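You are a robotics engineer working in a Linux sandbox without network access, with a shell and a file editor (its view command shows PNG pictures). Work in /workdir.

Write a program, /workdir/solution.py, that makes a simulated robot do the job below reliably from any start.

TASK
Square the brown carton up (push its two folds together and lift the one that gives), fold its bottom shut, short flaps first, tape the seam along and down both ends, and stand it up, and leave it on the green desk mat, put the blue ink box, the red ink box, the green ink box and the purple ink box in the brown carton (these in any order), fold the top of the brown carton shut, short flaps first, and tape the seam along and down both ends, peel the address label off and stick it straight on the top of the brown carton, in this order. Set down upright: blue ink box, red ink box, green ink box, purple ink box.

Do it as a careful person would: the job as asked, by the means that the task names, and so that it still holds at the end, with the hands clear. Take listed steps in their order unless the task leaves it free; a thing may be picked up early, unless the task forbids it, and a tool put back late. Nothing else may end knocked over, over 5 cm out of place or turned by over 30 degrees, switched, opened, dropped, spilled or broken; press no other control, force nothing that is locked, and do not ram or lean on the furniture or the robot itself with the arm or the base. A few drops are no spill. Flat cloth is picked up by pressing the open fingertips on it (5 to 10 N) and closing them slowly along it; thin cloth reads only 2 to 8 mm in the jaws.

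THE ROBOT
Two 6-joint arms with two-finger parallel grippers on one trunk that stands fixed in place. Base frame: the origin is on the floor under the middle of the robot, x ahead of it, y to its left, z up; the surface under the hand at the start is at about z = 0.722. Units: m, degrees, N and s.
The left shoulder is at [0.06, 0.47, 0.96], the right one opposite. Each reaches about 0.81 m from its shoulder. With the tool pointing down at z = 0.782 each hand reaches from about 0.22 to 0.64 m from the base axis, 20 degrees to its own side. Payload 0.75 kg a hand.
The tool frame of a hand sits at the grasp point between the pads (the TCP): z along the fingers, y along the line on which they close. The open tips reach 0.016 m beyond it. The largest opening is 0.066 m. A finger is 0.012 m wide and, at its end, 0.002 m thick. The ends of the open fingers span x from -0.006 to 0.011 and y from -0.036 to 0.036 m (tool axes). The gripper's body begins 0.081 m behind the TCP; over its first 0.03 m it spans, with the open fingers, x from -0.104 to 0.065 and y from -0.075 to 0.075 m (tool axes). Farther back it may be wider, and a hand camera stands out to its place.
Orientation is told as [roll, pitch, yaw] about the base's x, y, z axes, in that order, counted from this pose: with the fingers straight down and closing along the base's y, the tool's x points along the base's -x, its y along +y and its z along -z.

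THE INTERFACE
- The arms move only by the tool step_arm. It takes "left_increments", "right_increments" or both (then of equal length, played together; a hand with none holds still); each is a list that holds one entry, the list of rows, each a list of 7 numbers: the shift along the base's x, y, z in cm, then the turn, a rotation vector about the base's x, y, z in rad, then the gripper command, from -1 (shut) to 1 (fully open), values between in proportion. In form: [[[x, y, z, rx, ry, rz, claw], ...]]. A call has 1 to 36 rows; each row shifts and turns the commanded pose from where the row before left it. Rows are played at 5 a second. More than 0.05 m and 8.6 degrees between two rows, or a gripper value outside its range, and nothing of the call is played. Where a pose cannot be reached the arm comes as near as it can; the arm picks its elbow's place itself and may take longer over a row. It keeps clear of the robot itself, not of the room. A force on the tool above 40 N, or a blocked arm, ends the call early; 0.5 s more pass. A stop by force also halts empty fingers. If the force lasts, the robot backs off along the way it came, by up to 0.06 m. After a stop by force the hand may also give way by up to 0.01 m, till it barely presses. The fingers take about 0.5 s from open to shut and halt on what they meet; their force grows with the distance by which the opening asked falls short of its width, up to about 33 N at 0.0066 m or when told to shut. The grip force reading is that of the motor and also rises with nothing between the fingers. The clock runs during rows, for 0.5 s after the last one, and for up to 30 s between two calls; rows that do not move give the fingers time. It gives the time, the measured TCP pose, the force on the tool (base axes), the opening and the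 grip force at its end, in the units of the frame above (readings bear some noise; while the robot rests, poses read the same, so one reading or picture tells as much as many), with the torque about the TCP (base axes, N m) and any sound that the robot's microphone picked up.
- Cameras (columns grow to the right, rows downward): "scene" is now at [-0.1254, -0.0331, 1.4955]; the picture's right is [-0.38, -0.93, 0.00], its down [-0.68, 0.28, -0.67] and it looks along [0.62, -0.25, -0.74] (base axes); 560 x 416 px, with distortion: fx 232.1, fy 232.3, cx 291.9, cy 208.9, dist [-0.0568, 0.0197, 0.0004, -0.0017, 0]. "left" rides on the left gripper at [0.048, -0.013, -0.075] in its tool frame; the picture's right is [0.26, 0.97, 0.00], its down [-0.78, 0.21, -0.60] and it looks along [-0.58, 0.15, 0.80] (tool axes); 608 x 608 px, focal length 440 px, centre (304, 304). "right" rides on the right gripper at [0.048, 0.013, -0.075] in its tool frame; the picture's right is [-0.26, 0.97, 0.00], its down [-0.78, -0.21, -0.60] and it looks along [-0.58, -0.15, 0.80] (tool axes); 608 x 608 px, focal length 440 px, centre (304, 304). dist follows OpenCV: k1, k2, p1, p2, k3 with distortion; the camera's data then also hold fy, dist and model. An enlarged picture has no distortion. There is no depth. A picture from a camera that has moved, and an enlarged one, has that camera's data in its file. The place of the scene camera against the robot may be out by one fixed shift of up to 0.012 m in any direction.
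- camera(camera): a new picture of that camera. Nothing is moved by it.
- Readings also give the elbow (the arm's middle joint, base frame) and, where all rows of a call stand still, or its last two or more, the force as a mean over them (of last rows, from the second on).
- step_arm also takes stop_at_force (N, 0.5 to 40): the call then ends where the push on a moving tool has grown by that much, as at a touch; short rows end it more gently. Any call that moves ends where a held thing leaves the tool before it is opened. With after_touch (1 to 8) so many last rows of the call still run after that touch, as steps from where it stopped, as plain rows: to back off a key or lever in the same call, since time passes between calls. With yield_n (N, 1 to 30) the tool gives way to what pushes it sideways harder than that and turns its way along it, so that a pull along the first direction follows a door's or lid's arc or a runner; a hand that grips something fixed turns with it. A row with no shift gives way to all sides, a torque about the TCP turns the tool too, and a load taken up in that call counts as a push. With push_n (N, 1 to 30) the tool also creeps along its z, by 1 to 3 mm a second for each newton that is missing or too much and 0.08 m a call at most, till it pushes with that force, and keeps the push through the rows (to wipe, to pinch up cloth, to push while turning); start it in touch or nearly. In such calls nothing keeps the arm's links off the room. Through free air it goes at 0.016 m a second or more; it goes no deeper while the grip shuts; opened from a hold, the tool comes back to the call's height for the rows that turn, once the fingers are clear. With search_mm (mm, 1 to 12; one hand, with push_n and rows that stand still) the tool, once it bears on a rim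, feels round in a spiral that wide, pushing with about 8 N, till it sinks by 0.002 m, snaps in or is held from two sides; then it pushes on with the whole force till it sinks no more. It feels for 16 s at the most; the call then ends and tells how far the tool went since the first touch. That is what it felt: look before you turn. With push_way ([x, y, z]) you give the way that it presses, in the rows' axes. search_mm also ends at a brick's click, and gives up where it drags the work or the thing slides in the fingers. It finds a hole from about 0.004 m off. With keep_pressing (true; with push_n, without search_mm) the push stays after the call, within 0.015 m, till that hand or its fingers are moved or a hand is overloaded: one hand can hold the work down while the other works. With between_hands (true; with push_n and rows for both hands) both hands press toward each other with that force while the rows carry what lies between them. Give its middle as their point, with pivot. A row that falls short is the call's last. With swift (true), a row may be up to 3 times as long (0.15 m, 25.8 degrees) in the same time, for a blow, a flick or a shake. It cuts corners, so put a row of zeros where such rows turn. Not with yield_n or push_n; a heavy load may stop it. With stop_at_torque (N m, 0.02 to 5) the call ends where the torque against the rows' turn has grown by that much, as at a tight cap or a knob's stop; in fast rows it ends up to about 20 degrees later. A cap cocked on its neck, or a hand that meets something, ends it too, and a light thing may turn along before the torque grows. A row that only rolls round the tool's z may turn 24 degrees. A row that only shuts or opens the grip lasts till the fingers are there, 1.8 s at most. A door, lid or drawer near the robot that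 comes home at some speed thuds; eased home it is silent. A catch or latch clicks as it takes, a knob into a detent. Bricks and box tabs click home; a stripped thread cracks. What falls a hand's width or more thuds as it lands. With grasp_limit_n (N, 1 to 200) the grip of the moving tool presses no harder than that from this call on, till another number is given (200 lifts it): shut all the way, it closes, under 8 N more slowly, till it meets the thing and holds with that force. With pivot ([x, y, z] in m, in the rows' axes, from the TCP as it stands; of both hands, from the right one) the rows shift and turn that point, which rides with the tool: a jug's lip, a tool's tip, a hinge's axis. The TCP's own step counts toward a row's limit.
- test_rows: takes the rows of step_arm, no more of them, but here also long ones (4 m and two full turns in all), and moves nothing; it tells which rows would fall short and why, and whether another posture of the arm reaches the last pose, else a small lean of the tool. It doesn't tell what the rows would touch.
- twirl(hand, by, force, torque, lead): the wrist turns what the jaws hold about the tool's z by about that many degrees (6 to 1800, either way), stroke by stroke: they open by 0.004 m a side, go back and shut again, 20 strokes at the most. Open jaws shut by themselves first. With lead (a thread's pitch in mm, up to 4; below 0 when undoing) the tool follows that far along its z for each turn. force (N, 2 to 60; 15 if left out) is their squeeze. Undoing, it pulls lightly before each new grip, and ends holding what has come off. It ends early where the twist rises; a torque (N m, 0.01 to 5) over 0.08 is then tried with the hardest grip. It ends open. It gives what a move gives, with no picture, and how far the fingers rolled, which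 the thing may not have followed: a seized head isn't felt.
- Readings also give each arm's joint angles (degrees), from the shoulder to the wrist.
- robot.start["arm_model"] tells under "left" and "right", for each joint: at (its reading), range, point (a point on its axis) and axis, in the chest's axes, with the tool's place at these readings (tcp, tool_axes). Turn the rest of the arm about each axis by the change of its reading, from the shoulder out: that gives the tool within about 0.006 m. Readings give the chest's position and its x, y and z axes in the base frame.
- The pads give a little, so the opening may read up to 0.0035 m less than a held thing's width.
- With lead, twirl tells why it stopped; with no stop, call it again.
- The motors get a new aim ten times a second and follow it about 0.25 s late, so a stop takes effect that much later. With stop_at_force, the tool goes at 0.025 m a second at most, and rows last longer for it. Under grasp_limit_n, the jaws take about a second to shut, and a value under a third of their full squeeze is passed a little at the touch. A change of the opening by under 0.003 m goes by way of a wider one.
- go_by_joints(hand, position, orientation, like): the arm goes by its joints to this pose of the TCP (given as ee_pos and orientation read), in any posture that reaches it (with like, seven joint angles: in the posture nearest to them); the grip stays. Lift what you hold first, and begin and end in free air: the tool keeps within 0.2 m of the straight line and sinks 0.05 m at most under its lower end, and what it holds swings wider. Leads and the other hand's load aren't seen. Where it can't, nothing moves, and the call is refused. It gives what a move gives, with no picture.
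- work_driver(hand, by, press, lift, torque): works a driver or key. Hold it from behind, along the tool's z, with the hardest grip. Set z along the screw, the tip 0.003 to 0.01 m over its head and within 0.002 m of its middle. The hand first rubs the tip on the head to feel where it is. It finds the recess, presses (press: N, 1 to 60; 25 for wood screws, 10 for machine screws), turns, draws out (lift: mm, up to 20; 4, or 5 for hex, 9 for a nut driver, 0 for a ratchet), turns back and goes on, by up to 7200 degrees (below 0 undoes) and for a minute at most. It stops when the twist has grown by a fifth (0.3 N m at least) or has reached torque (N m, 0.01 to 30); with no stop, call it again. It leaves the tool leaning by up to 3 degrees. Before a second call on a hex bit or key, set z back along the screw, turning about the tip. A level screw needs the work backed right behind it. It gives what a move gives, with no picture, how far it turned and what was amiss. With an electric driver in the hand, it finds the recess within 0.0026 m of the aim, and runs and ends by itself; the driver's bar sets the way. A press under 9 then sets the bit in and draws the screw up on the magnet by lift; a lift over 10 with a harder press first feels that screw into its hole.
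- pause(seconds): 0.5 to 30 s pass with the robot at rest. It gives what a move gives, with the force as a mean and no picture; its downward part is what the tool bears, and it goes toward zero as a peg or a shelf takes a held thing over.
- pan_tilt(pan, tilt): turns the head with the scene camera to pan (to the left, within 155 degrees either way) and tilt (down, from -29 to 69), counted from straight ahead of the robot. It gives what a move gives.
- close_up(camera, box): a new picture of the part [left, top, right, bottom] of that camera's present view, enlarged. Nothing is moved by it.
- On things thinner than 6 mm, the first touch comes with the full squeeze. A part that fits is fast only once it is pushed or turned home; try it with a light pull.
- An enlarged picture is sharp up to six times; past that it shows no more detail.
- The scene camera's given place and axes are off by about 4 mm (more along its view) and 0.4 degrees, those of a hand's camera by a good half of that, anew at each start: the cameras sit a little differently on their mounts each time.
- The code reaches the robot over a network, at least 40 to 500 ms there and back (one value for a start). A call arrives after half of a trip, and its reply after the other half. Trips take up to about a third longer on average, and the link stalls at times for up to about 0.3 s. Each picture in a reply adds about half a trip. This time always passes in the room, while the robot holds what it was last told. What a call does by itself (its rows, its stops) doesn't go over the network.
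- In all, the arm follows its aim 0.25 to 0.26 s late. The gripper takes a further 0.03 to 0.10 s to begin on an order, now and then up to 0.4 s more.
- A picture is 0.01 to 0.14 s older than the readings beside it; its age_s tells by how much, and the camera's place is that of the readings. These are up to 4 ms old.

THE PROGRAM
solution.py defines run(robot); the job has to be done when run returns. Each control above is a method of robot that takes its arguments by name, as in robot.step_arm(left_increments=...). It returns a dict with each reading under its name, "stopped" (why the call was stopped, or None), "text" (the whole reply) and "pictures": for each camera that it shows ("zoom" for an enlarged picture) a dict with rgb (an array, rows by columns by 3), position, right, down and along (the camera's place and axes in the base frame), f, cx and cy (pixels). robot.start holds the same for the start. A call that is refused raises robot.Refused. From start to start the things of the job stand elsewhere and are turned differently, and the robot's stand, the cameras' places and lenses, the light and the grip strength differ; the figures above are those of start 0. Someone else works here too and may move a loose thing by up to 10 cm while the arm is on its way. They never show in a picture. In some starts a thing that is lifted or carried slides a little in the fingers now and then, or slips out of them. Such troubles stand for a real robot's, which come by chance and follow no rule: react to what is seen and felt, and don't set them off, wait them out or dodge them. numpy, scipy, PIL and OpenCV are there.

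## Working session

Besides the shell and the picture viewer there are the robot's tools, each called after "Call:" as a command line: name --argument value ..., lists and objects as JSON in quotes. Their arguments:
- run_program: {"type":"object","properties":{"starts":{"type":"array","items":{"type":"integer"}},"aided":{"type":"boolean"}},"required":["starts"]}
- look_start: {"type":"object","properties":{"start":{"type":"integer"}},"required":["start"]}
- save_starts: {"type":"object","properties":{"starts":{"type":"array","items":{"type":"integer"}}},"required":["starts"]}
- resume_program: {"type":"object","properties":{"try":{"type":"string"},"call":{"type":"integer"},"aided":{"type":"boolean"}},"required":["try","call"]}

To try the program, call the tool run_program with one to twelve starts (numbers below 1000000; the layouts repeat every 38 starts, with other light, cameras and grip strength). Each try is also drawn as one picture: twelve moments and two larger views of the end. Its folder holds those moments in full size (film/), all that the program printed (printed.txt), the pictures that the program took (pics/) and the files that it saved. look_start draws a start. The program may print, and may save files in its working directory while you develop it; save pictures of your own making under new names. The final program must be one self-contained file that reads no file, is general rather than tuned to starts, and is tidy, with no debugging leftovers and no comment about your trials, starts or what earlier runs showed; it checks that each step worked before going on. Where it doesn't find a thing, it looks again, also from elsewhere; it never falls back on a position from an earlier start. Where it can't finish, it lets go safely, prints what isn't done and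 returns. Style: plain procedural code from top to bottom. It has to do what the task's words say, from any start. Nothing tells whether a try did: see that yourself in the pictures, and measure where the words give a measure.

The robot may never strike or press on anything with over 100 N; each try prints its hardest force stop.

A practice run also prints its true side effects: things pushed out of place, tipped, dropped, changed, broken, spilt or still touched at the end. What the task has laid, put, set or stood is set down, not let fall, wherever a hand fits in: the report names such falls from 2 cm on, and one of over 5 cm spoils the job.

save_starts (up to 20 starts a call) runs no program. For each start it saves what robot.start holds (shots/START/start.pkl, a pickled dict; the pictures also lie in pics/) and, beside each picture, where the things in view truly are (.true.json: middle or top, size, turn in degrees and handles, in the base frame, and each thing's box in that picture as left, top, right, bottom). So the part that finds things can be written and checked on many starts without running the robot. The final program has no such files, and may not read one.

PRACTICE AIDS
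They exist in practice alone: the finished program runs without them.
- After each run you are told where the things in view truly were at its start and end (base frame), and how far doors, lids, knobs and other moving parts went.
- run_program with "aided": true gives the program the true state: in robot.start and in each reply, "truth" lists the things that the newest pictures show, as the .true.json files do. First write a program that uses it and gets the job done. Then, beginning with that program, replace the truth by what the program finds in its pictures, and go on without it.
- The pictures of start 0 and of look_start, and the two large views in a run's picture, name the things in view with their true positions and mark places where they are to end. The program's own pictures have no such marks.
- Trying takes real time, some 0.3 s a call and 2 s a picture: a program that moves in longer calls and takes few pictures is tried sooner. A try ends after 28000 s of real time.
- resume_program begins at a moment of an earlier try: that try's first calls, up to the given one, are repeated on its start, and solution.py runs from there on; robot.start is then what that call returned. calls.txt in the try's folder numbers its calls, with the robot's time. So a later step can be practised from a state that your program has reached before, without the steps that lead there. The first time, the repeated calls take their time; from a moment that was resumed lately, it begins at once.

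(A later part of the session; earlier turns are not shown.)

```bash
cd /workdir && cat src/10_kin.py src/20_move.py
```

```text
"""Set up a flat carton, tape its bottom, pack four ink boxes, tape its top and label it."""
from contextlib import suppress
from itertools import islice, product
from types import SimpleNamespace as Record

import cv2
import numpy as np
from scipy import ndimage
from scipy.optimize import least_squares
from scipy.spatial.transform import Rotation

HANDS = ("left", "right")
X, Y, Z = np.eye(3)
MAT_Z, TABLE_Z = 0.722, 0.720
MAT_SIZE = np.array([0.30, 0.40])

# All that is known at the moment: the robot, its newest readings, both arms and the things.
W = Record()


class Stuck(Exception):
    """A step could not be done."""


# ---------------------------------------------------------------- geometry

def unit(v):
    v = np.asarray(v, float)
    return v / np.linalg.norm(v)


def dist(a, b):
    return float(np.linalg.norm(np.subtract(a, b)))


def cos(degrees):
    return np.cos(np.radians(degrees))


def sin(degrees):
    return np.sin(np.radians(degrees))


def wrap(angle, period=360.0):
    return (angle + period / 2) % period - period / 2


def heading(yaw):
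    return np.array([cos(yaw), sin(yaw), 0.0])


def yaw_of(v):
    return float(np.degrees(np.arctan2(v[1], v[0])))


def from_rotvec(v):
    return cv2.Rodrigues(np.array(v, float))[0]


def to_rotvec(R):
    return Rotation.from_matrix(R).as_rotvec()


def turn(axis, degrees):
    return from_rotvec(unit(axis) * np.radians(degrees))


def angle_between(R1, R2):
    return float(np.degrees(np.arccos(np.clip((np.trace(R1.T @ R2) - 1) / 2, -1, 1))))


def frame(z, x=None, y=None):
    """Axes with the given z, and with x (or y) as near as can be to the given direction."""
    z = unit(z)
    x = unit(np.cross(y, z) if x is None else x - z * (z @ x))
    return np.column_stack([x, np.cross(z, x), z])


def leaning(yaw, lean, roll=0.0):
    """Tool axes: fingers down, then swung by lean toward yaw; at roll 0 the camera is below."""
    return turn(Z, yaw) @ turn(Y, -lean) @ np.diag([-1.0, 1, -1]) @ turn(Z, roll)


# ---------------------------------------------------------------- arm model

SHOULDER = {"left": np.array([0.06, 0.47, 0.96]), "right": np.array([0.06, -0.47, 0.96])}
JOINT_SIGN = {"left": np.array([-1.0, 1, 1, -1, 1, -1]), "right": np.ones(6)}
JOINT_LOW = np.array([-175.0, -104, 14, -175, -105, -175])
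JOINT_HIGH = np.array([175.0, 70, 178, 175, 126, 175])
UPPER_ARM, FOREARM, HAND_LENGTH, UPPER_ARM_RISE = 0.30584, 0.3, 0.1998, 78.78
JOINT_GIVE = np.array([0.72, 0.147, 0.12, 0.9, 0.5, 5.5])  # degrees per N m
TIP = 0.016
FLANGE_TO_TOOL = np.array([[0.0, 0, 1], [0, 1, 0], [-1, 0, 0]])
# Errors of an arm: six joint zeros, its foot's shift and tilt, two link lengths, camera mount.
ARM_ERROR_SPREAD = np.array([0.7, 0.7, 0.7, 2, 2, 2, 0.004, 0.004, 0.003, 0.006, 0.006, 0.001, 0.001,
                             0.003, 0.003, 0.003, 0.004, 0.004, 0.004])
NO_ERROR = np.zeros(len(ARM_ERROR_SPREAD))


def chain(hand, q, error=NO_ERROR):
    """Fingertip place, tool axes, joint axes and joint places at these joint angles."""
    q = q + error[:6]
    shoulder = SHOULDER[hand] + error[6:9]
    R1 = from_rotvec([error[9], error[10], 0]) @ turn(Z, q[0])
    R3 = R1 @ turn(Y, q[1] + q[2] - 90)
    R4 = R3 @ turn(X, q[3])
    R = R4 @ turn(Y, q[4]) @ turn(X, q[5]) @ FLANGE_TO_TOOL
    rise = UPPER_ARM_RISE - q[1]
    elbow = shoulder + (UPPER_ARM + error[11]) * (R1 @ [cos(rise), 0, sin(rise)])
    wrist = elbow + (FOREARM + error[12]) * R3[:, 0]
    axes = np.array([R1[:, 2], R1[:, 1], R1[:, 1], R3[:, 0], R4[:, 1], R[:, 2]])
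    places = np.array([shoulder, shoulder, elbow, wrist, wrist, wrist])
    return wrist + (HAND_LENGTH + TIP) * R[:, 2], R, axes, places


def postures(hand, p, R):
    """Both sets of joint angles that put the fingertips at p; none if that is out of reach."""
    error = W.arm[hand].error
    foot = from_rotvec([error[9], error[10], 0])
    wrist = foot.T @ (p - (HAND_LENGTH + TIP) * R[:, 2] - SHOULDER[hand] - error[6:9])
    a, b, c = UPPER_ARM + error[11], FOREARM + error[12], np.linalg.norm(wrist)
    if not 0.1 < c < a + b:
        return []
    line = np.degrees(np.arcsin(wrist[2] / c))
    upper = line + np.degrees(np.arccos((a * a + c * c - b * b) / (2 * a * c)))
    fore = line - np.degrees(np.arccos((b * b + c * c - a * a) / (2 * b * c)))
    q1, q2 = yaw_of(wrist), UPPER_ARM_RISE - upper
    M = (foot @ turn(Z, q1) @ turn(Y, -fore)).T @ R @ FLANGE_TO_TOOL.T
    q4, q5, q6 = np.degrees([np.arctan2(M[1, 0], -M[2, 0]), np.arccos(np.clip(M[0, 0], -1, 1)),
                             np.arctan2(M[0, 1], M[0, 2])])
    return [wrap(np.array([q1, q2, 90 - q2 - fore, *wrist_angles]) - error[:6])
            for wrist_angles in ((q4, q5, q6), (q4 + 180, -q5, q6 + 180))]


def posture_near(hand, p, R, near):
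    options = [near + wrap(q - near) for q in postures(hand, p, R)]
    return min(options, key=lambda q: np.abs(q - near).sum(), default=None)


def joint_room(q):
    """Degrees left to the nearest end of a joint."""
    return -99.0 if q is None else float(min((q - JOINT_LOW).min(), (JOINT_HIGH - q).min()))


def joint_lag(hand, q, way):
    """Degrees by which the joints rest off their command after moving that way (+1 or -1)."""
    p, R, axes, places = chain(hand, q)
    masses = [(0.8, p - 0.126 * R[:, 2] - 0.01 * R[:, 0], 6),
              (0.85, 0.35 * places[2] + 0.65 * places[3], 3),
              (0.8, 0.3 * places[1] + 0.7 * places[2], 2)]
    load = W.arm[hand].load
    if load:
        masses.append((load.mass, p + R @ load.centre, 6))
        p = p + R @ load.contact
    torque = np.zeros(6)
    for mass, centre, joints in masses:
        lever = centre - places[:joints]
        torque[:joints] += 9.8 * mass * (lever[:, 0] * axes[:joints, 1] - lever[:, 1] * axes[:joints, 0])
    sag = np.array([0, 0.147, 0.12, 0.9, 0.45, 1.5]) * torque
    friction = np.array([0.08, 0.05, 0.05, 0.17, 0.22, 0.2])
    friction = friction + np.array([0, 0.095, 0.09, 0.2, 0.2, 0.5]) * np.abs(torque)
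    pushed = JOINT_GIVE * (np.cross(p - places, W.arm[hand].push) * axes).sum(1)
    return sag - way * friction - pushed


# ---------------------------------------------------------------- clearance

def grid(xs, ys, zs, radius):
    return [(x, y, z, radius) for x in xs for y in ys for z in zs]


# Balls (x, y, z, radius) that cover the gripper's body, in tool axes from the fingertips.
BODY_BALLS = np.array(
    grid((-0.013, 0.013), np.linspace(-0.063, 0.063, 8), (-0.108, -0.122), 0.014)
    + grid((0.035, 0.053), (-0.011, 0.011), (-0.099,), 0.013)
    + grid((-0.098,), (-0.012, 0.012), (-0.125, -0.14), 0.018)
    + grid((-0.078, -0.05), (0,), (-0.138,), 0.024)
    + grid((-0.02,), (0,), (-0.125,), 0.026)
    + grid((0,), (0,), (-0.15, -0.18, -0.21), 0.034))


def finger_balls(gap):
    balls = []
    for back in np.linspace(0.003, 0.087, 15):
        half = min(0.003 + 0.32 * back, 0.026)
        thick = min(0.4 * back, 0.023)
        middle = 0.0025 * (1 - back / 0.1)
        sides = [side * (gap / 2 + out) for side in (-1, 1) for out in (0.003, thick)]
        balls += grid((middle - half, middle + half), sides, (-back,), 0.003)
    return np.array(balls)


def arm_balls(hand, q, gap=None, load=True):
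    """Balls that cover the forearm and the hand; the fingers only if their gap is given."""
    p, R, _, places = chain(hand, q, W.arm[hand].error)
    parts = [BODY_BALLS] if gap is None else [BODY_BALLS, finger_balls(gap)]
    if load and W.arm[hand].load:
        parts.append(W.arm[hand].load.balls)
    balls = np.vstack(parts)
    balls[:, :3] = p + balls[:, :3] @ R.T
    forearm = np.column_stack([np.linspace(places[2], places[3], 9), np.full(9, 0.042)])
    return np.vstack([balls, forearm])


def block(centre, axes, size):
    return Record(centre=np.array(centre, float), axes=axes, half=np.array(size) / 2)


def gap_to_blocks(balls, blocks):
    least = 1.0
    for b in blocks:
        beyond = np.abs((balls[:, :3] - b.centre) @ b.axes) - b.half
        outside = np.linalg.norm(np.maximum(beyond, 0), axis=1) + np.minimum(beyond.max(1), 0)
        least = min(least, (outside - balls[:, 3]).min())
    return float(least)


def gap_between(a, b):
    square = (a[:, None, 0] - b[:, 0]) ** 2 + (a[:, None, 1] - b[:, 1]) ** 2 + (a[:, None, 2] - b[:, 2]) ** 2
    return float((np.sqrt(square) - a[:, 3:] - b[:, 3]).min())


def obstacles(*except_for):
    return [b for name, blocks in W.blocks.items() if name not in except_for for b in blocks]


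def other(hand):
    return HANDS[hand == "left"]


def clearance(hand, q, gap=None, ignore=(), load=True):
    """Distance from the arm in that posture to the things about and to the other arm."""
    balls = arm_balls(hand, q, gap, load)
    least = gap_to_blocks(balls, obstacles(*ignore))
    if "arm" not in ignore:
        mate = W.arm[other(hand)]
        least = min(least, gap_between(balls, arm_balls(other(hand), mate.q, mate.gap)) - 0.01)
    return least
# ---------------------------------------------------------------- moving

OPEN = 0.066
PARKED = {"left": np.array([10.0, -20, 95, 0, 95, 0]), "right": np.array([-35.0, -20, 95, 0, 95, 0])}


def note(reply):
    W.reading = reply
    W.heard += (reply.get("heard") or "").replace(",", " ").split()
    return reply


def read_joints(hand):
    return np.delete(W.reading[hand + "_joint angles"], 2) * JOINT_SIGN[hand]


def read_pose(hand):
    R = Rotation.from_euler("xyz", W.reading[hand + "_orientation"], degrees=True).as_matrix()
    return np.array(W.reading[hand + "_ee_pos"]), R @ np.diag([-1.0, 1, -1])


def where(hand):
    """The true place of the fingertips and the true tool axes."""
    return chain(hand, read_joints(hand), W.arm[hand].error)[:2]


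def force(hand):
    return np.array(W.reading[hand + "_ft_force"])


def jaw_gap(hand):
    return W.reading[hand + "_finger_gap"]


def tcp_pose(hand, q):
    p, R = chain(hand, q)[:2]
    return p - TIP * R[:, 2], R


def adopt_measured(hand):
    arm = W.arm[hand]
    arm.command, arm.q, arm.trim = read_pose(hand), read_joints(hand), np.zeros(6)
    arm.p, arm.R = where(hand)


def row_to(hand, q, gap):
    """The row that brings the joints to q, with their lag allowed for."""
    arm = W.arm[hand]
    arm.way = np.clip(arm.way + (q - arm.q) / 0.25, -1, 1)
    p, R = tcp_pose(hand, q - joint_lag(hand, q, arm.way) + arm.trim)
    shift, spin = p - arm.command[0], to_rotvec(R @ arm.command[1].T)
    shift *= min(1, 0.0495 / (np.linalg.norm(shift) + 1e-9))
    spin *= min(1, 0.148 / (np.linalg.norm(spin) + 1e-9))
    arm.command = arm.command[0] + shift, from_rotvec(spin) @ arm.command[1]
    arm.q, arm.gap = q, gap
    arm.p, arm.R = chain(hand, q, arm.error)[:2]
    return [float(v) for v in (*(100 * shift), *spin, np.clip(2 * gap / OPEN - 1, -1, 1))]


def play(steps, rest=0, **options):
    """Play lists of (joint angles, gap) for one or both hands; False if the robot stopped."""
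    count = max(map(len, steps.values())) + rest
    for first in range(0, count, 36):
        span = range(first, min(first + 36, count))
        rows = {hand + "_increments": [[row_to(hand, *path[min(i, len(path) - 1)]) for i in span]]
                for hand, path in steps.items()}
        if note(W.robot.step_arm(**rows, **options))["stopped"]:
            for hand in steps:
                adopt_measured(hand)
            if "left the tool" in W.reading["text"]:
                raise Stuck("something has slipped out of the fingers")
            return False
    return True


def pose(p=None, R=None, gap=None):
    """A way point for the fingertips; what is left out stays as it is."""
    return Record(p=p, R=R, gap=gap)


def straight_steps(paths, speed, spin_speed, start=None):
    """Joint steps along straight lines through the way points; None if they cannot be reached."""
    now = start or {hand: W.arm[hand] for hand in paths}
    now = {hand: Record(p=a.p, R=a.R, gap=a.gap, q=a.q) for hand, a in now.items()}
    steps = {hand: [] for hand in paths}
    for i in range(max(map(len, paths.values()))):
        ends, seconds = {}, 0.0
        for hand, path in paths.items():
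            a, b = now[hand], path[min(i, len(path) - 1)]
            b = pose(*(old if new is None else new for old, new in zip((a.p, a.R, a.gap), (b.p, b.R, b.gap))))
            seconds = max(seconds, dist(a.p, b.p) / speed, angle_between(a.R, b.R) / spin_speed)
            ends[hand] = b
        count = max(1, int(np.ceil(5 * seconds - 0.01)))
        for hand, b in ends.items():
            a = now[hand]
            b.q, spin = a.q, to_rotvec(b.R @ a.R.T)
            for t in np.arange(1, count + 1) / count:
                b.q = posture_near(hand, a.p + t * (b.p - a.p), from_rotvec(t * spin) @ a.R, b.q)
                if joint_room(b.q) < 0:
                    return None
                steps[hand].append((b.q, a.gap + t * (b.gap - a.gap)))
        now = ends
    return steps


def move_both(paths, speed=0.1, spin_speed=30.0, rest=0, **options):
    steps = straight_steps(paths, speed, spin_speed)
    if steps is None:
        raise Stuck("a place is out of reach")
    return play(steps, rest, **options)


def move(hand, *path, **options):
    return move_both({hand: path}, **options)


def away(hand, by):
    """A way point that far from where the hand is, drawn toward its shoulder if it is out of reach."""
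    arm = W.arm[hand]
    inward = unit(at_height(SHOULDER[hand] - arm.p + 0.2 * arm.R[:, 2], 0))
    ends = [pose(arm.p + share * by + drawn * inward) for share in (1, 0.6, 0.3) for drawn in (0, 0.02, 0.04, -0.02)]
    return next((end for end in ends if straight_steps({hand: [end]}, 0.1, 30.0)), pose())


def shift(hand, by, **options):
    return move(hand, away(hand, by), **options)


def set_jaws(hand, gap, rest=3, **options):
    return play({hand: [(W.arm[hand].q, gap)]}, rest, **options)


def settle(*hands, within=0.0015):
    """In free air, trim the command until the fingertips are where they should be."""
    for _ in range(4):
        off = [h for h in hands
               if dist(where(h)[0], W.arm[h].p) > within or angle_between(where(h)[1], W.arm[h].R) > 1.0]
        if not off:
            return
        for hand in off:
            arm, change = W.arm[hand], 0.8 * (W.arm[hand].q - read_joints(hand))
            arm.trim, arm.way = arm.trim + change, np.clip(arm.way + change / 0.25, -1, 1)
        play({hand: [(W.arm[hand].q, W.arm[hand].gap)] for hand in off}, rest=1)


def wait(seconds):
    note(W.robot.pause(seconds=seconds))


def relax(*hands):
    for hand in hands:
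        W.arm[hand].push = np.zeros(3)


def to_lower_tip(R, gap):
    """From the middle between the fingertips to the lower one."""
    return -gap / 2 * R[:, 1] * np.sign(R[2, 1])


def feel_ground(*hands):
    """Set the fingertips down on what is just below them; gives how much too high each hand is read."""
    ground, paths = {}, {}
    for hand in hands:
        arm = W.arm[hand]
        tip, corner = to_lower_tip(arm.R, arm.gap), min(-0.006 * arm.R[2, 0], 0.009 * arm.R[2, 0])
        arm.push, ground[hand] = -4 * Z, ground_at(arm.p + tip, 0.003) - tip[2]
        paths[hand] = [pose(at_height(arm.p, ground[hand] - corner))]
    move_both(paths, speed=0.03, rest=2)
    felt = {hand: where(hand)[0][2] for hand in hands}
    relax(*hands)
    move_both({hand: [pose(at_height(W.arm[hand].p, felt[hand] + 0.001))] for hand in hands})
    return {hand: felt[hand] - ground[hand] for hand in hands}


def lean_in(hand, limit, share=0.8):
    """In touch with something, raise the push by what it takes to bring the fingertips to their aim."""
    arm = W.arm[hand]
    p, _, axes, places = chain(hand, arm.q)
    levers = np.cross(axes, p - places)
    give = levers.T @ np.diag(np.radians(JOINT_GIVE)) @ levers
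    arm.push = arm.push + share * np.linalg.solve(give, arm.p - where(hand)[0])
    arm.push *= min(1, limit / (np.linalg.norm(arm.push) + 1e-9))


def bear_on(hand, aim, push):
    """Press on what is at the aim with that force; gives how far beyond the aim it is met."""
    arm, way, depth = W.arm[hand], unit(push), 0.0
    arm.push, contact = push, arm.load.contact if arm.load else np.zeros(3)
    while depth < 0.028 - 0.02 * abs(way[2]):
        if not move(hand, pose(aim.p + depth * way, aim.R), speed=0.03, rest=2):
            break
        p, R = where(hand)
        error = (p + R @ contact - arm.p - arm.R @ contact) @ way
        if error < 0.003:
            return depth * way
        depth += error
    raise Stuck("the %s hand does not meet what it should press on" % hand)


def ease_off(hand):
    """Stop pressing, and draw the hand back and up."""
    arm = W.arm[hand]
    back = -0.02 * unit(arm.push) if arm.push.any() else np.zeros(3)
    relax(hand)
    shift(hand, back, speed=0.05)
    shift(hand, 0.1 * Z if arm.load else 0.015 * Z - 0.05 * arm.R[:, 2])


def joint_steps(hand, corners, gap, speed):
    """Joint steps along straight lines in joint space, eased in and out."""
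    steps, legs = [], []
    for a, b in zip(corners, corners[1:]):
        if a[4] * b[4] < 0:  # Through the stretched wrist only that one joint may move.
            straight, bend = a + (b - a) * a[4] / (a[4] - b[4]), np.eye(6)[4] * 9 * np.sign(a[4])
            legs += [(a, straight + bend), (straight + bend, straight - bend), (straight - bend, b)]
        else:
            legs.append((a, b))
    for a, b in legs:
        poses = [chain(hand, q)[:2] for q in np.linspace(a, b, 7)]
        pace = max(max(dist(p[0], q[0]) / speed, angle_between(p[1], q[1]) / (200 * speed))
                   for p, q in zip(poses, poses[1:]))
        count = int(max(30 * pace, np.abs(b - a).max() / 9)) + 1
        shares = np.cumsum([0.5] + [1.0] * count + [0.5])
        steps += [(a + (b - a) * t, gap) for t in shares / shares[-1]]
    return steps


def lifted(hand, q, height):
    """A posture with the same wrist angles and the wrist higher, and drawn in if need be."""
    rise = np.degrees(height / 0.45)
    return np.clip(q + [0, -1.3 * rise, 0.5 * rise, 0, 0.8 * rise * cos(q[3]), 0], JOINT_LOW + 2, JOINT_HIGH - 2)


def plan_route(hand, goal, gap):
    """Corners of the shortest of a few routes in joint space that keeps clear of everything."""
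    def lack_of(route, worst=1.0):
        lack = 0.0
        for q, _ in joint_steps(hand, route, gap, 0.12):
            wanted = min([0.035] + [room - 0.002 + 0.001 * np.abs(q - end).max() for end, room in ends])
            lack = max(lack, wanted - clearance(hand, q, gap))
            if lack >= worst:
                break
        return lack

    def best_of(routes):
        best, best_lack = None, 1.0
        for route in routes:
            lack = lack_of(route, best_lack)
            if lack < best_lack - 0.001:
                best, best_lack = route, lack
            if lack < 0.002:
                break
        return best, best_lack

    def above(q, height):
        swerves = [[swing, 0, bend, 0, 0, 0] for bend in (0, -12, 12) for swing in (0, 8, -8, 16, -16)]
        return best_of([q, np.clip(lifted(hand, q, height) + by, JOINT_LOW + 2, JOINT_HIGH - 2)] for by in swerves)[0][1]

    def routes():
        yield [start, goal]
        for height in (0.06, 0.13, 0.22):
            a, b = above(start, height), above(goal, height)
            yield from ([start, b, goal], [start, a, goal], [start, a, b, goal])
        yield [start, a, np.r_[PARKED[hand][:3], a[3:]], np.r_[PARKED[hand][:3], b[3:]], b, goal]

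    start = W.arm[hand].q
    ends = [(q, clearance(hand, q, gap)) for q in (start, goal)]
    route, lack = best_of(routes())
    if lack > 0.03:
        raise Stuck("the %s arm finds no free way" % hand)
    return route


def travel(hand, goal, gap=None, speed=0.18):
    """Go to these joint angles through free air."""
    gap = W.arm[hand].gap if gap is None else gap
    for _ in range(3):
        W.arm[hand].trim = np.zeros(6)
        went = play({hand: joint_steps(hand, plan_route(hand, goal, gap), gap, speed)})
        if not went and W.arm[hand].load:
            return False
        if went:
            if np.abs(read_joints(hand) - goal).max() > 2 or dist(where(hand)[0], W.arm[hand].p) > 0.004:
                go_by_joints(hand, goal)
            return True
    raise Stuck("the %s arm is blocked" % hand)


def go_by_joints(hand, q):
    """Let the robot take the arm to these joint angles, which also makes its command known."""
    arm = W.arm[hand]
    arm.way, arm.trim = np.clip((q - read_joints(hand)) / 2, -1, 1), np.zeros(6)
    p, R = tcp_pose(hand, q - joint_lag(hand, q, arm.way))
    angles = Rotation.from_matrix(R @ np.diag([-1.0, 1, -1])).as_euler("xyz", degrees=True)
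    try:
        note(W.robot.go_by_joints(hand=hand, position=p.tolist(), orientation=angles.tolist(),
                                  like=np.insert(q * JOINT_SIGN[hand], 2, 0).tolist()))
    except W.robot.Refused as refusal:
        adopt_measured(hand)
        raise Stuck("the %s arm cannot get to where it is needed" % hand) from refusal
    arm.command, arm.q = (p, R), q
    arm.p, arm.R = chain(hand, q, arm.error)[:2]
    if W.reading["stopped"]:
        adopt_measured(hand)


def park(*hands):
    for hand in hands:
        if np.abs(W.arm[hand].q - PARKED[hand]).max() > 1:
            travel(hand, PARKED[hand])
```

```bash
cd /workdir && cat src/25_plan.py src/30_see.py src/45_find.py
```

```text
# ---------------------------------------------------------------- choosing how to hold the hands

def is_busy(hand):
    return W.arm[hand].push.any()


def room_along(hand, steps, touching, ignore, enough):
    """The room (1 is ample, 0 is none) that the joints and the fixed things leave, and that the ink boxes leave."""
    angles = np.array([q for q, _ in steps])
    room = min(1.0, joint_room(angles) / 8, (angles[:, 2].min() - 22) / 12, (np.abs(angles[:, 4]).min() - 8) / 10)
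    loose = [name for name in W.inks if name not in (*touching, *W.packed)]
    inks, ink_room = [b for name in loose for b in W.blocks[name]], 1.0
    for_body, for_fingers = obstacles(*ignore, *loose), obstacles(*ignore, *loose, *touching)
    mate = W.arm[other(hand)]
    mate_balls = arm_balls(other(hand), mate.q, mate.gap) if is_busy(other(hand)) and "arm" not in ignore else None
    for q, gap in steps[::-1]:
        if room <= enough:
            break
        whole = arm_balls(hand, q, gap)
        room = min(room, gap_to_blocks(arm_balls(hand, q, load=False), for_body) / 0.012,
                   gap_to_blocks(whole, for_fingers) / 0.008)
        if mate_balls is not None:
            room = min(room, gap_between(whole, mate_balls) / 0.015)
        ink_room = min(ink_room, gap_to_blocks(whole, inks) / 0.01)
    return room, ink_room


def ways_for(hand, path_of, choices, touching, ignore, count, move_inks):
    """The best few of the choices (which come best liked first), each with its joint steps."""
    ways = []
    for rank, choice in enumerate(choices):
        path, dislike = path_of(hand, *choice), 0.3 * rank / len(choices)
        worst = ways[-1].score + dislike if len(ways) == count else 0.0
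        if worst > 0.9:
            break
        for q in postures(hand, path[0].p, path[0].R):
            steps = straight_steps({hand: path}, 0.15, 50.0, {hand: Record(q=q, **vars(path[0]))})
            if steps:
                room, ink_room = room_along(hand, steps[hand], touching, ignore, max(worst, 0.0))
                room = min(room, max(ink_room, 0.45 * room) if move_inks else ink_room)
                if room > 0:
                    score = room - dislike - 0.0005 * np.abs(q - W.arm[hand].q)[3:].max()
                    ways.append(Record(choice=choice, steps=steps[hand], room=room, score=score))
        ways = sorted(ways, key=lambda way: -way.score)[:count]
    return ways


def choose(path_of, choices, touching=(), ignore=(), move_inks=True):
    """For one or both hands, the choice whose path (path_of(hand, *choice)) has most room; None if none has any."""
    count = 1 if len(choices) == 1 else 6
    ways = {hand: ways_for(hand, path_of, choices[hand], touching, ignore, count, move_inks) for hand in choices}
    if not all(ways.values()):
        return None
    if len(ways) == 1:
        return {hand: ways[hand][0] for hand in ways}
    for hand in HANDS:
        for way in ways[hand]:
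            way.balls = [arm_balls(hand, *way.steps[i]) for i in np.linspace(0, len(way.steps) - 1, 5).astype(int)]

    def score(pair):
        apart = min(gap_between(a, b) for a, b in zip(pair[0].balls, pair[1].balls))
        return min(pair[0].score, pair[1].score, apart / 0.025) + 0.1 * (pair[0].score + pair[1].score) * (apart > 0)

    best = max(product(ways["left"], ways["right"]), key=score)
    return dict(zip(HANDS, best)) if score(best) > 0 else None


def go_to_start(ways):
    """Take the hands to where their ways begin; an idle hand makes way."""
    for hand, way in ways.items():
        q, gap = way.steps[0]
        mate = W.arm[other(hand)]
        in_the_way = gap_between(arm_balls(hand, q, gap), arm_balls(other(hand), mate.q, mate.gap)) < 0.04
        if not is_busy(other(hand)) and (len(ways) == 1 or hand == "left" and in_the_way):
            park(other(hand))
        if not travel(hand, q, None if W.arm[hand].load else gap):
            return False
    return True


def get_ready(task, path_of, choices, look_again, touching=(), ignore=(), move_inks=True):
    """Bring the hands to the start of their best paths, and give these paths as a fresh look shows them."""
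    for _ in range(6):
        ways = choose(path_of, choices, touching, ignore, move_inks)
        if ways is None:
            raise Stuck("there is no room to " + task)
        swept = np.vstack([arm_balls(hand, *step) for hand, way in ways.items() for step in way.steps])
        if move_inks and make_room(swept, 0.004, touching):
            continue
        planned = {hand: path_of(hand, *way.choice) for hand, way in ways.items()}
        go_to_start(ways)
        look_again()
        paths = {hand: path_of(hand, *way.choice) for hand, way in ways.items()}
        if all(dist(W.arm[hand].p, paths[hand][0].p) < 0.012 and angle_between(planned[hand][0].R, paths[hand][0].R) < 8
               for hand in ways):
            return paths
    raise Stuck("things keep moving before I can " + task)
# ---------------------------------------------------------------- pictures

WHITE, MAT, CARD, TAPE, RED, BLUE, GREEN, PURPLE, DARK = range(9)
# Redness and blueness (logarithms of red and of blue over green) of these kinds of surface.
HUES = np.float32([(0, 0), (-0.47, -0.15), (0.2, -0.29), (0.4, -0.75), (1.05, -0.07), (-0.52, 0.63),
                   (-0.74, -0.55), (0.45, 0.8)])
SIGHT = {"left": np.array([-0.58, 0.15, 0.8]), "right": np.array([-0.58, -0.15, 0.8])}
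SCENE_ERROR_SPREAD = np.array([0.008, 0.008, 0.008, 0.007, 0.007, 0.007])


def as_view(picture):
    axes = np.column_stack([picture["right"], picture["down"], picture["along"]])
    return Record(rgb=np.asarray(picture["rgb"]), p=np.array(picture["position"], float), R=axes,
                  f=np.array([picture["f"], picture.get("fy", picture["f"])]),
                  centre=np.array([picture["cx"], picture["cy"]]), dist=picture.get("dist"))


def moved(view, p, R):
    return Record(**{**vars(view), "p": p, "R": R})


def true_scene_view(view, error):
    return moved(view, view.p + error[:3], from_rotvec(error[3:]) @ view.R)


def true_hand_view(view, hand, q, error):
    (p0, R0), (p, R) = chain(hand, q)[:2], chain(hand, q, error)[:2]
    return moved(view, p + R @ (R0.T @ (view.p - p0) + error[13:16]),
                 R @ from_rotvec(error[16:]) @ R0.T @ view.R)


def project(view, points):
    local = (np.asarray(points) - view.p) @ view.R
    xy = local[..., :2] / np.maximum(local[..., 2:], 0.005)
    if view.dist is not None:
        r2 = (xy ** 2).sum(-1, keepdims=True)
        xy = xy * (1 + view.dist[0] * r2 + view.dist[1] * r2 ** 2)
    return view.centre + view.f * xy


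def on_plane(view, pixels, point, normal=Z):
    """Where the rays through these pixels meet a plane."""
    xy = (np.asarray(pixels, float) - view.centre) / view.f
    rays = np.concatenate([xy, np.ones_like(xy[..., :1])], -1) @ view.R.T
    return view.p + rays * (((point - view.p) @ normal) / (rays @ normal))[..., None]


def sample(image, pixels, smooth=True):
    """The image's values at a two-dimensional array of pixel places; zero outside it."""
    places = np.clip(pixels - 0.5, -99, 9999).astype(np.float32)
    return cv2.remap(image, places, None, cv2.INTER_LINEAR if smooth else cv2.INTER_NEAREST)


def add_colours(view, white=None):
    """Add the brightness (against the desk's white) and the kind of surface of each pixel."""
    rgb = cv2.GaussianBlur(view.rgb.astype(np.float32), (0, 0), 0.8) + 2
    if white is None:
        pixels = rgb[::4, ::4].reshape(-1, 3)
        darkest = pixels.min(1)
        white = np.median(pixels[darkest >= np.percentile(darkest, 88)], 0)
    rgb = rgb / white
    view.white, view.light, view.hue = white, rgb.mean(2), np.log(rgb[..., ::2] / rgb[..., 1:2])
    view.kind = ((HUES ** 2).sum(1) - 2 * view.hue @ HUES.T).argmin(2).astype(np.uint8)
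    view.kind[view.light < np.where(view.kind == WHITE, 0.5, 0.1)] = DARK
    return view


def scene_picture(points):
    """An enlarged picture from the head that just holds these points."""
    pixels = project(W.head, points)
    size = np.array(W.head.rgb.shape[1::-1])
    span = size * min(1.0, max((np.ptp(pixels, axis=0) / size).max(), 1 / 6))
    corner = np.clip((pixels.min(0) + pixels.max(0) - span) / 2, 0, size - span)
    box = [int(v) for v in (*corner, *(corner + span))]
    return as_view(W.robot.close_up(camera="scene", box=box)["pictures"]["zoom"])


def around(centre, radius):
    return centre + radius * np.vstack([W.head.R.T[:2], -W.head.R.T[:2]])


def look(centre, radius):
    """A picture from the head of what lies within radius of centre."""
    view = true_scene_view(scene_picture(around(centre, radius)), W.scene_error)
    return add_colours(view, W.white.get("scene"))


def hand_look(hand):
    view = as_view(W.robot.camera(camera=hand)["pictures"][hand])
    return add_colours(true_hand_view(view, hand, read_joints(hand), W.arm[hand].error), W.white.get(hand))


def from_above(view, image, centre, half, cell=0.002, smooth=False):
    """The image laid out on the level plane through centre (rows along x), and each cell's place."""
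    ticks = np.arange(-half, half, cell)
    places = centre + ticks[:, None, None] * X + ticks[None, :, None] * Y
    return sample(image, project(view, places), smooth), places


def best_rectangle(score, places, size, yaws):
    """Middle, yaw and mean score of the rectangle that covers most of a score laid out from above."""
    cell = dist(places[0, 0], places[1, 0])
    middle = (np.array(score.shape) - 1) / 2
    best = (-np.inf,)
    for yaw in yaws:
        spin = cv2.getRotationMatrix2D(tuple(middle), -float(yaw), 1)
        turned = cv2.warpAffine(score.astype(np.float32), spin, score.shape)
        means = cv2.blur(turned, (round(size[1] / cell), round(size[0] / cell)), borderType=cv2.BORDER_CONSTANT)
        if means.max() > best[0]:
            offset = (np.array(np.unravel_index(means.argmax(), means.shape)) - middle) * cell
            best = (means.max(), places.mean((0, 1)) + turn(Z, yaw) @ np.append(offset, 0), float(yaw))
    return best[1], best[2], float(best[0])


def outline(corners, spacing=0.006, closed=True):
    """Points along a polygon, and its direction at each."""
    points, ways = [], []
    for a, b in zip(corners if closed else corners[:-1], np.roll(corners, -1, 0)):
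        count = max(1, int(dist(a, b) / spacing))
        points += [a + (b - a) * (i + 0.5) / count for i in range(count)]
        ways += [unit(b - a)] * count
    return np.array(points), np.array(ways)


def rectangle(size):
    return np.array([[1, 1, 0], [-1, 1, 0], [-1, -1, 0], [1, -1, 0]]) * np.append(size[:2], 0) / 2


def find_edges(view, points, ways, inside, outside, reach):
    """Near each point of an outline (anticlockwise), the pixel where inside changes to outside."""
    pixels = project(view, points)
    along = project(view, points + 0.001 * ways) - pixels
    normals = along[:, ::-1] * [-1, 1] / (np.linalg.norm(along, axis=1, keepdims=True) + 1e-9)
    offsets = np.arange(-reach - 4, reach + 4.1, 0.5)
    lines = pixels[:, None] + offsets[:, None] * normals[:, None]
    colour = sample(view.rgb.astype(np.float32), lines)
    change = ndimage.gaussian_filter1d(np.linalg.norm(colour[:, 10:-6] - colour[:, 6:-10], axis=2), 1.5, axis=1)
    change *= sample(inside.astype(np.uint8), lines, False)[:, :-16]
    change *= sample(outside.astype(np.uint8), lines, False)[:, 16:]
    found = (change.max(1) > 8) & ((points - view.p) @ view.R[:, 2] > 0.03)
    return pixels + offsets[8 + change.argmax(1), None] * normals, normals, found


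def edge_misfit(view, points, edges):
    pixels, normals, found = edges
    return ((project(view, points[found]) - pixels[found]) * normals[found]).sum(1)


# ---------------------------------------------------------------- calibration on the mat

def spot_mat(view):
    kinds, places = from_above(view, view.kind, np.array([0.45, -0.15, MAT_Z]), 0.5, 0.004)
    score = 1.0 * (kinds == MAT) + 0.15 * (kinds == CARD) - 1.0 * (kinds == WHITE)
    centre, yaw, share = best_rectangle(score, places, MAT_SIZE, range(-20, 21, 2))
    return (centre, yaw) if share > 0.2 else None


def find_mat():
    """Turn the head to the mat; it stays so from here on."""
    for pan, tilt in ((-12, 50), (-35, 50), (15, 50)):
        note(W.robot.pan_tilt(pan=pan, tilt=tilt))
        note(W.robot.pause(seconds=0.5))
        W.head = add_colours(as_view(W.robot.camera(camera="scene")["pictures"]["scene"]))
        found = spot_mat(W.head)
        if found:
            W.mat, W.mat_yaw = found
            return
    raise Stuck("the green desk mat is not in sight")


def looking_at(hand, place, R, distance):
    """Where the fingertips are when the hand, with these axes, has its camera aimed at that place."""
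    return place - R @ (distance * SIGHT[hand] + [0.048, 0, -0.091])


def viewing_postures(hand, place, count):
    """Postures, as unlike as can be, in which the hand's camera sees that place."""
    options = []
    for yaw in range(0, 360, 30):
        for lean in (10, 30, 50):
            for roll in range(0, 360, 40):
                R = leaning(yaw, lean, roll)
                p = looking_at(hand, place, R, 0.42)
                for q in postures(hand, p, R)[:1]:
                    if R[2] @ SIGHT[hand] < -0.6 and p[0] > 0.26 and joint_room(q) > 8 and q[4] > 20 and abs(q[3]) < 110:
                        options.append(q)
    options = [q for q in options if clearance(hand, q, OPEN) > 0.06]
    if len(options) <= count:
        return options
    marks = np.array([[*(q[:3] / 30), q[3] / 40, q[4] / 35, cos(q[5]), sin(q[5])] for q in options])
    chosen = [int(marks[:, 1].argmax())]
    while len(chosen) < count:
        chosen.append(int(np.linalg.norm(marks[:, None] - marks[chosen], axis=2).min(1).argmax()))
    return sorted((options[i] for i in chosen), key=lambda q: q[5])


def fit_errors(shots):
    """Fit the mat's place and the errors of the head and both arms to pictures of the mat."""
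    count = len(ARM_ERROR_SPREAD)
    spread = np.r_[0.1, 0.1, 5.0, SCENE_ERROR_SPREAD, ARM_ERROR_SPREAD, ARM_ERROR_SPREAD]
    first = np.r_[W.mat[:2], W.mat_yaw, np.zeros(len(spread) - 3)]
    part = {"scene": slice(3, 9), "left": slice(9, 9 + count), "right": slice(9 + count, None)}
    rim, ways = outline(rectangle(MAT_SIZE), 0.008)

    def laid_out(x):
        values = first + x * spread
        views = [true_scene_view(view, values[part[camera]]) if camera == "scene"
                 else true_hand_view(view, camera, q, values[part[camera]]) for camera, q, view in shots]
        return views, rim @ turn(Z, values[2]).T + [values[0], values[1], MAT_Z]

    def misfits(x):
        views, points = laid_out(x)
        return [edge_misfit(view, points, found) for view, found in zip(views, edges)]

    x = np.zeros(len(spread))
    for reach in (60, 30, 12, 5, 3):
        views, points = laid_out(x)
        edges = [find_edges(view, points, ways @ turn(Z, W.mat_yaw).T, view.kind == MAT, view.kind == WHITE, reach)
                 for view in views]
        misfit = np.concatenate(misfits(x))
        slopes = np.column_stack([(np.concatenate(misfits(x + 0.001 * e)) - misfit) / 0.001 for e in np.eye(len(x))])
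        step = np.zeros(len(x))
        for scale in np.geomspace(reach, reach / 5, 8):
            weighted = slopes.T / (1 + ((misfit + slopes @ step) / scale) ** 2) ** 2 / (1.2 * reach) ** 2
            step = -np.linalg.solve(weighted @ slopes + np.eye(len(x)), weighted @ misfit + x)
        x += step
    values = first + x * spread
    W.mat, W.mat_yaw, W.scene_error = np.append(values[:2], MAT_Z), values[2], values[part["scene"]]
    for hand, arm in W.arm.items():
        arm.error = values[part[hand]]
        arm.p, arm.R = chain(hand, arm.q, arm.error)[:2]
    return [int((np.abs(misfit) < 1.5).sum()) for misfit in misfits(x)]


def calibrate():
    """Learn where the fingertips and the cameras truly are, by looking at the mat with all three."""
    shots = [("scene", None, add_colours(scene_picture(W.mat + rectangle(MAT_SIZE + 0.08))))]
    for count in (8, 11):
        for hand in HANDS:
            for q in viewing_postures(hand, W.mat, count):
                travel(hand, q)
                note(W.robot.pause(seconds=0.5))
                view = as_view(W.robot.camera(camera=hand)["pictures"][hand])
                shots.append((hand, read_joints(hand), add_colours(view)))
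            park(hand)
        hits = fit_errors(shots)
        good = [camera for (camera, _, _), n in zip(shots, hits) if n > 30]
        if "scene" in good and min(good.count(hand) for hand in HANDS) >= 6:
            for camera in set(good):
                W.white[camera] = np.median([view.white for name, _, view in shots if name == camera], 0)
            return
    raise Stuck("the cameras do not agree on where the mat is")


def wake_up(robot):
    """Take the arms out of the way, find the mat and calibrate on it."""
    W.robot, W.reading, W.white, W.heard = robot, robot.start, {}, []
    W.arm = {hand: Record(error=NO_ERROR, way=np.zeros(6), gap=OPEN, load=None, push=np.zeros(3)) for hand in HANDS}
    for hand in HANDS:
        adopt_measured(hand)
    play({hand: joint_steps(hand, [arm.q, lifted(hand, arm.q, 0.08), PARKED[hand] + [0, 4, 4, 0, 0, 0]], OPEN, 0.18)
          for hand, arm in W.arm.items()})
    for hand in HANDS:
        go_by_joints(hand, PARKED[hand])
    find_mat()
    W.blocks = {"desk": [block([0.5, 0, TABLE_Z - 0.5], np.eye(3), [2, 3, 1])],
                "deck": [block([-0.33, 0, 0.335], np.eye(3), [1, 1.3, 1])],
                "sheet": [block(W.mat + [0.46, 0, 0.14], np.eye(3), [0.4, 0.5, 0.3])],
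                "unknown": [block(W.mat + 0.04 * Z, np.eye(3), [0.6, 1.0, 0.08])]}
    calibrate()
# ---------------------------------------------------------------- looking for things

DESK_RADIUS = 0.55
ROLLING_YAW, TAPING_YAW = -76, -34  # How the seam has to run for the hands to roll the carton over, and to tape it.


def views_of(near, radius, hand):
    """Pictures of a place, first from a hand that is over it; then, with the arms aside, of the whole desk."""
    if hand:
        yield hand_look(hand), radius / 2
    yield look(near, radius), radius
    free = [hand for hand in HANDS if not W.arm[hand].load and not W.arm[hand].push.any()]
    park(*free)
    yield look(near, radius + 0.1), radius + 0.1
    yield look(W.mat, DESK_RADIUS), DESK_RADIUS + dist(near[:2], W.mat[:2])
    for hand in free:
        for q in viewing_postures(hand, near, 2):
            travel(hand, q)
            wait(0.5)
            yield hand_look(hand), radius + 0.15
        park(hand)


def search(what, find, near, radius, hand=None):
    for view, reach in views_of(near, radius, hand):
        found = find(view, near, reach)
        if found:
            return found
    raise Stuck("%s is not to be found" % what)


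def see_gun(near, radius=0.18, hand=None):
    know_gun(search("the tape gun", find_gun, near, radius, hand))


def see_label(near, radius=0.15):
    know_label(search("the address label", find_label, near, radius))


def see_ink(name, near, radius=0.1, hand=None):
    def find(view, near, radius):
        return find_ink(view, name, near, radius)

    ink = search("the %s ink box" % name, find, near, radius, hand)
    if name in W.inks:
        known = yaw_of(W.inks[name].R[:, 0])
        ink.R = turn(Z, known + wrap(yaw_of(ink.R[:, 0]) - known, 90))
    if name not in W.packed:
        ink.p[2] = ground_at(ink.p) + INK[2] / 2
    know_ink(name, ink)


def see_carton(flaps=(), others=()):
    """Find the carton anew, with the angles of these flaps; it may also be like one of the others."""
    def find(view, near, radius):
        match = carton_matcher(view)
        for far, seen, slack in ((False, 0.4, 0.035), (True, 0.6, 0.05)):
            fits = [fit_carton(match, guess, flaps, far) for guess in (W.carton, *others)]
            carton, quality = min(fits, key=lambda fit: fit[1].cost)
            if quality.seen > seen and quality.wrong < slack and quality.missed < slack:
                return carton
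        return None

    middle = np.mean([b.centre for carton in (W.carton, *others) for b in panels(carton)], 0)
    know_carton(search("the carton", find, middle, 0.23))


def overhang(p, yaw):
    """How far the carton would jut out over the mat's edge at that place, with its seam along yaw."""
    reach = np.abs((p - W.mat) @ turn(Z, W.mat_yaw)) + np.abs(turn(Z, yaw - W.mat_yaw)) @ OUTSIDE / 2
    return (reach[:2] - MAT_SIZE / 2).max()


def work_spot():
    """A place that both arms reach well: on the mat or, failing that, a short push along the seam from there."""
    on_mat = [p for p in W.mat + np.array(grid(np.arange(-0.03, 0.03, 0.002), np.arange(-0.1, 0.1, 0.004), (0,), 0))[:, :3]
              if overhang(p, TAPING_YAW) < -0.009]
    spots = [(p - push * heading(TAPING_YAW), push) for p in on_mat for push in np.arange(0, 0.12, 0.005)]

    def unhandy(p, push):
        beyond = max(dist(p[:2], SHOULDER["left"][:2]) - 0.728, dist(p[:2], SHOULDER["right"][:2]) - 0.552, 0)
        return 100 * beyond + 5 * push + dist(p[:2], (0.41, -0.12))

    return min(spots, key=lambda spot: unhandy(*spot))[0]


def look_round():
    """See where all the things of the job are now."""
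    flaps = range(4) if not is_lying(W.carton) and abs(wrap(yaw_of(W.carton.R[:, 0]) - TAPING_YAW, 180)) < 25 else ()
    try:
        see_carton(flaps)
    except Stuck:  # It may have fallen over.
        see_carton(range(4), [resting(W.carton, W.carton.p + way * np.cross(W.carton.R[:, 0], Z) / 800,
                                      W.carton.R @ turn(X, way)) for way in (-90, 90)])
    see_gun(*((W.gun.p,) if W.gun else (W.mat, DESK_RADIUS)))
    for name in INKS:
        if name not in W.packed:
            see_ink(name, *((W.inks[name].p,) if name in W.inks else (at_height(W.mat, MAT_Z + INK[2] / 2), DESK_RADIUS)))


def survey():
    """Find all the things of the job, and choose where to work."""
    W.inks, W.packed, W.gun = {}, [], None
    know_carton(search("the flat carton", lambda view, *_: find_flat_carton(view), W.mat, DESK_RADIUS))
    W.desk_front, W.desk_left = find_desk_edges(W.backdrop.view)
    look_round()
    see_label(W.mat, DESK_RADIUS)
    del W.blocks["unknown"]
    W.gun_home = W.gun_left = W.gun
    W.spot = work_spot()
```

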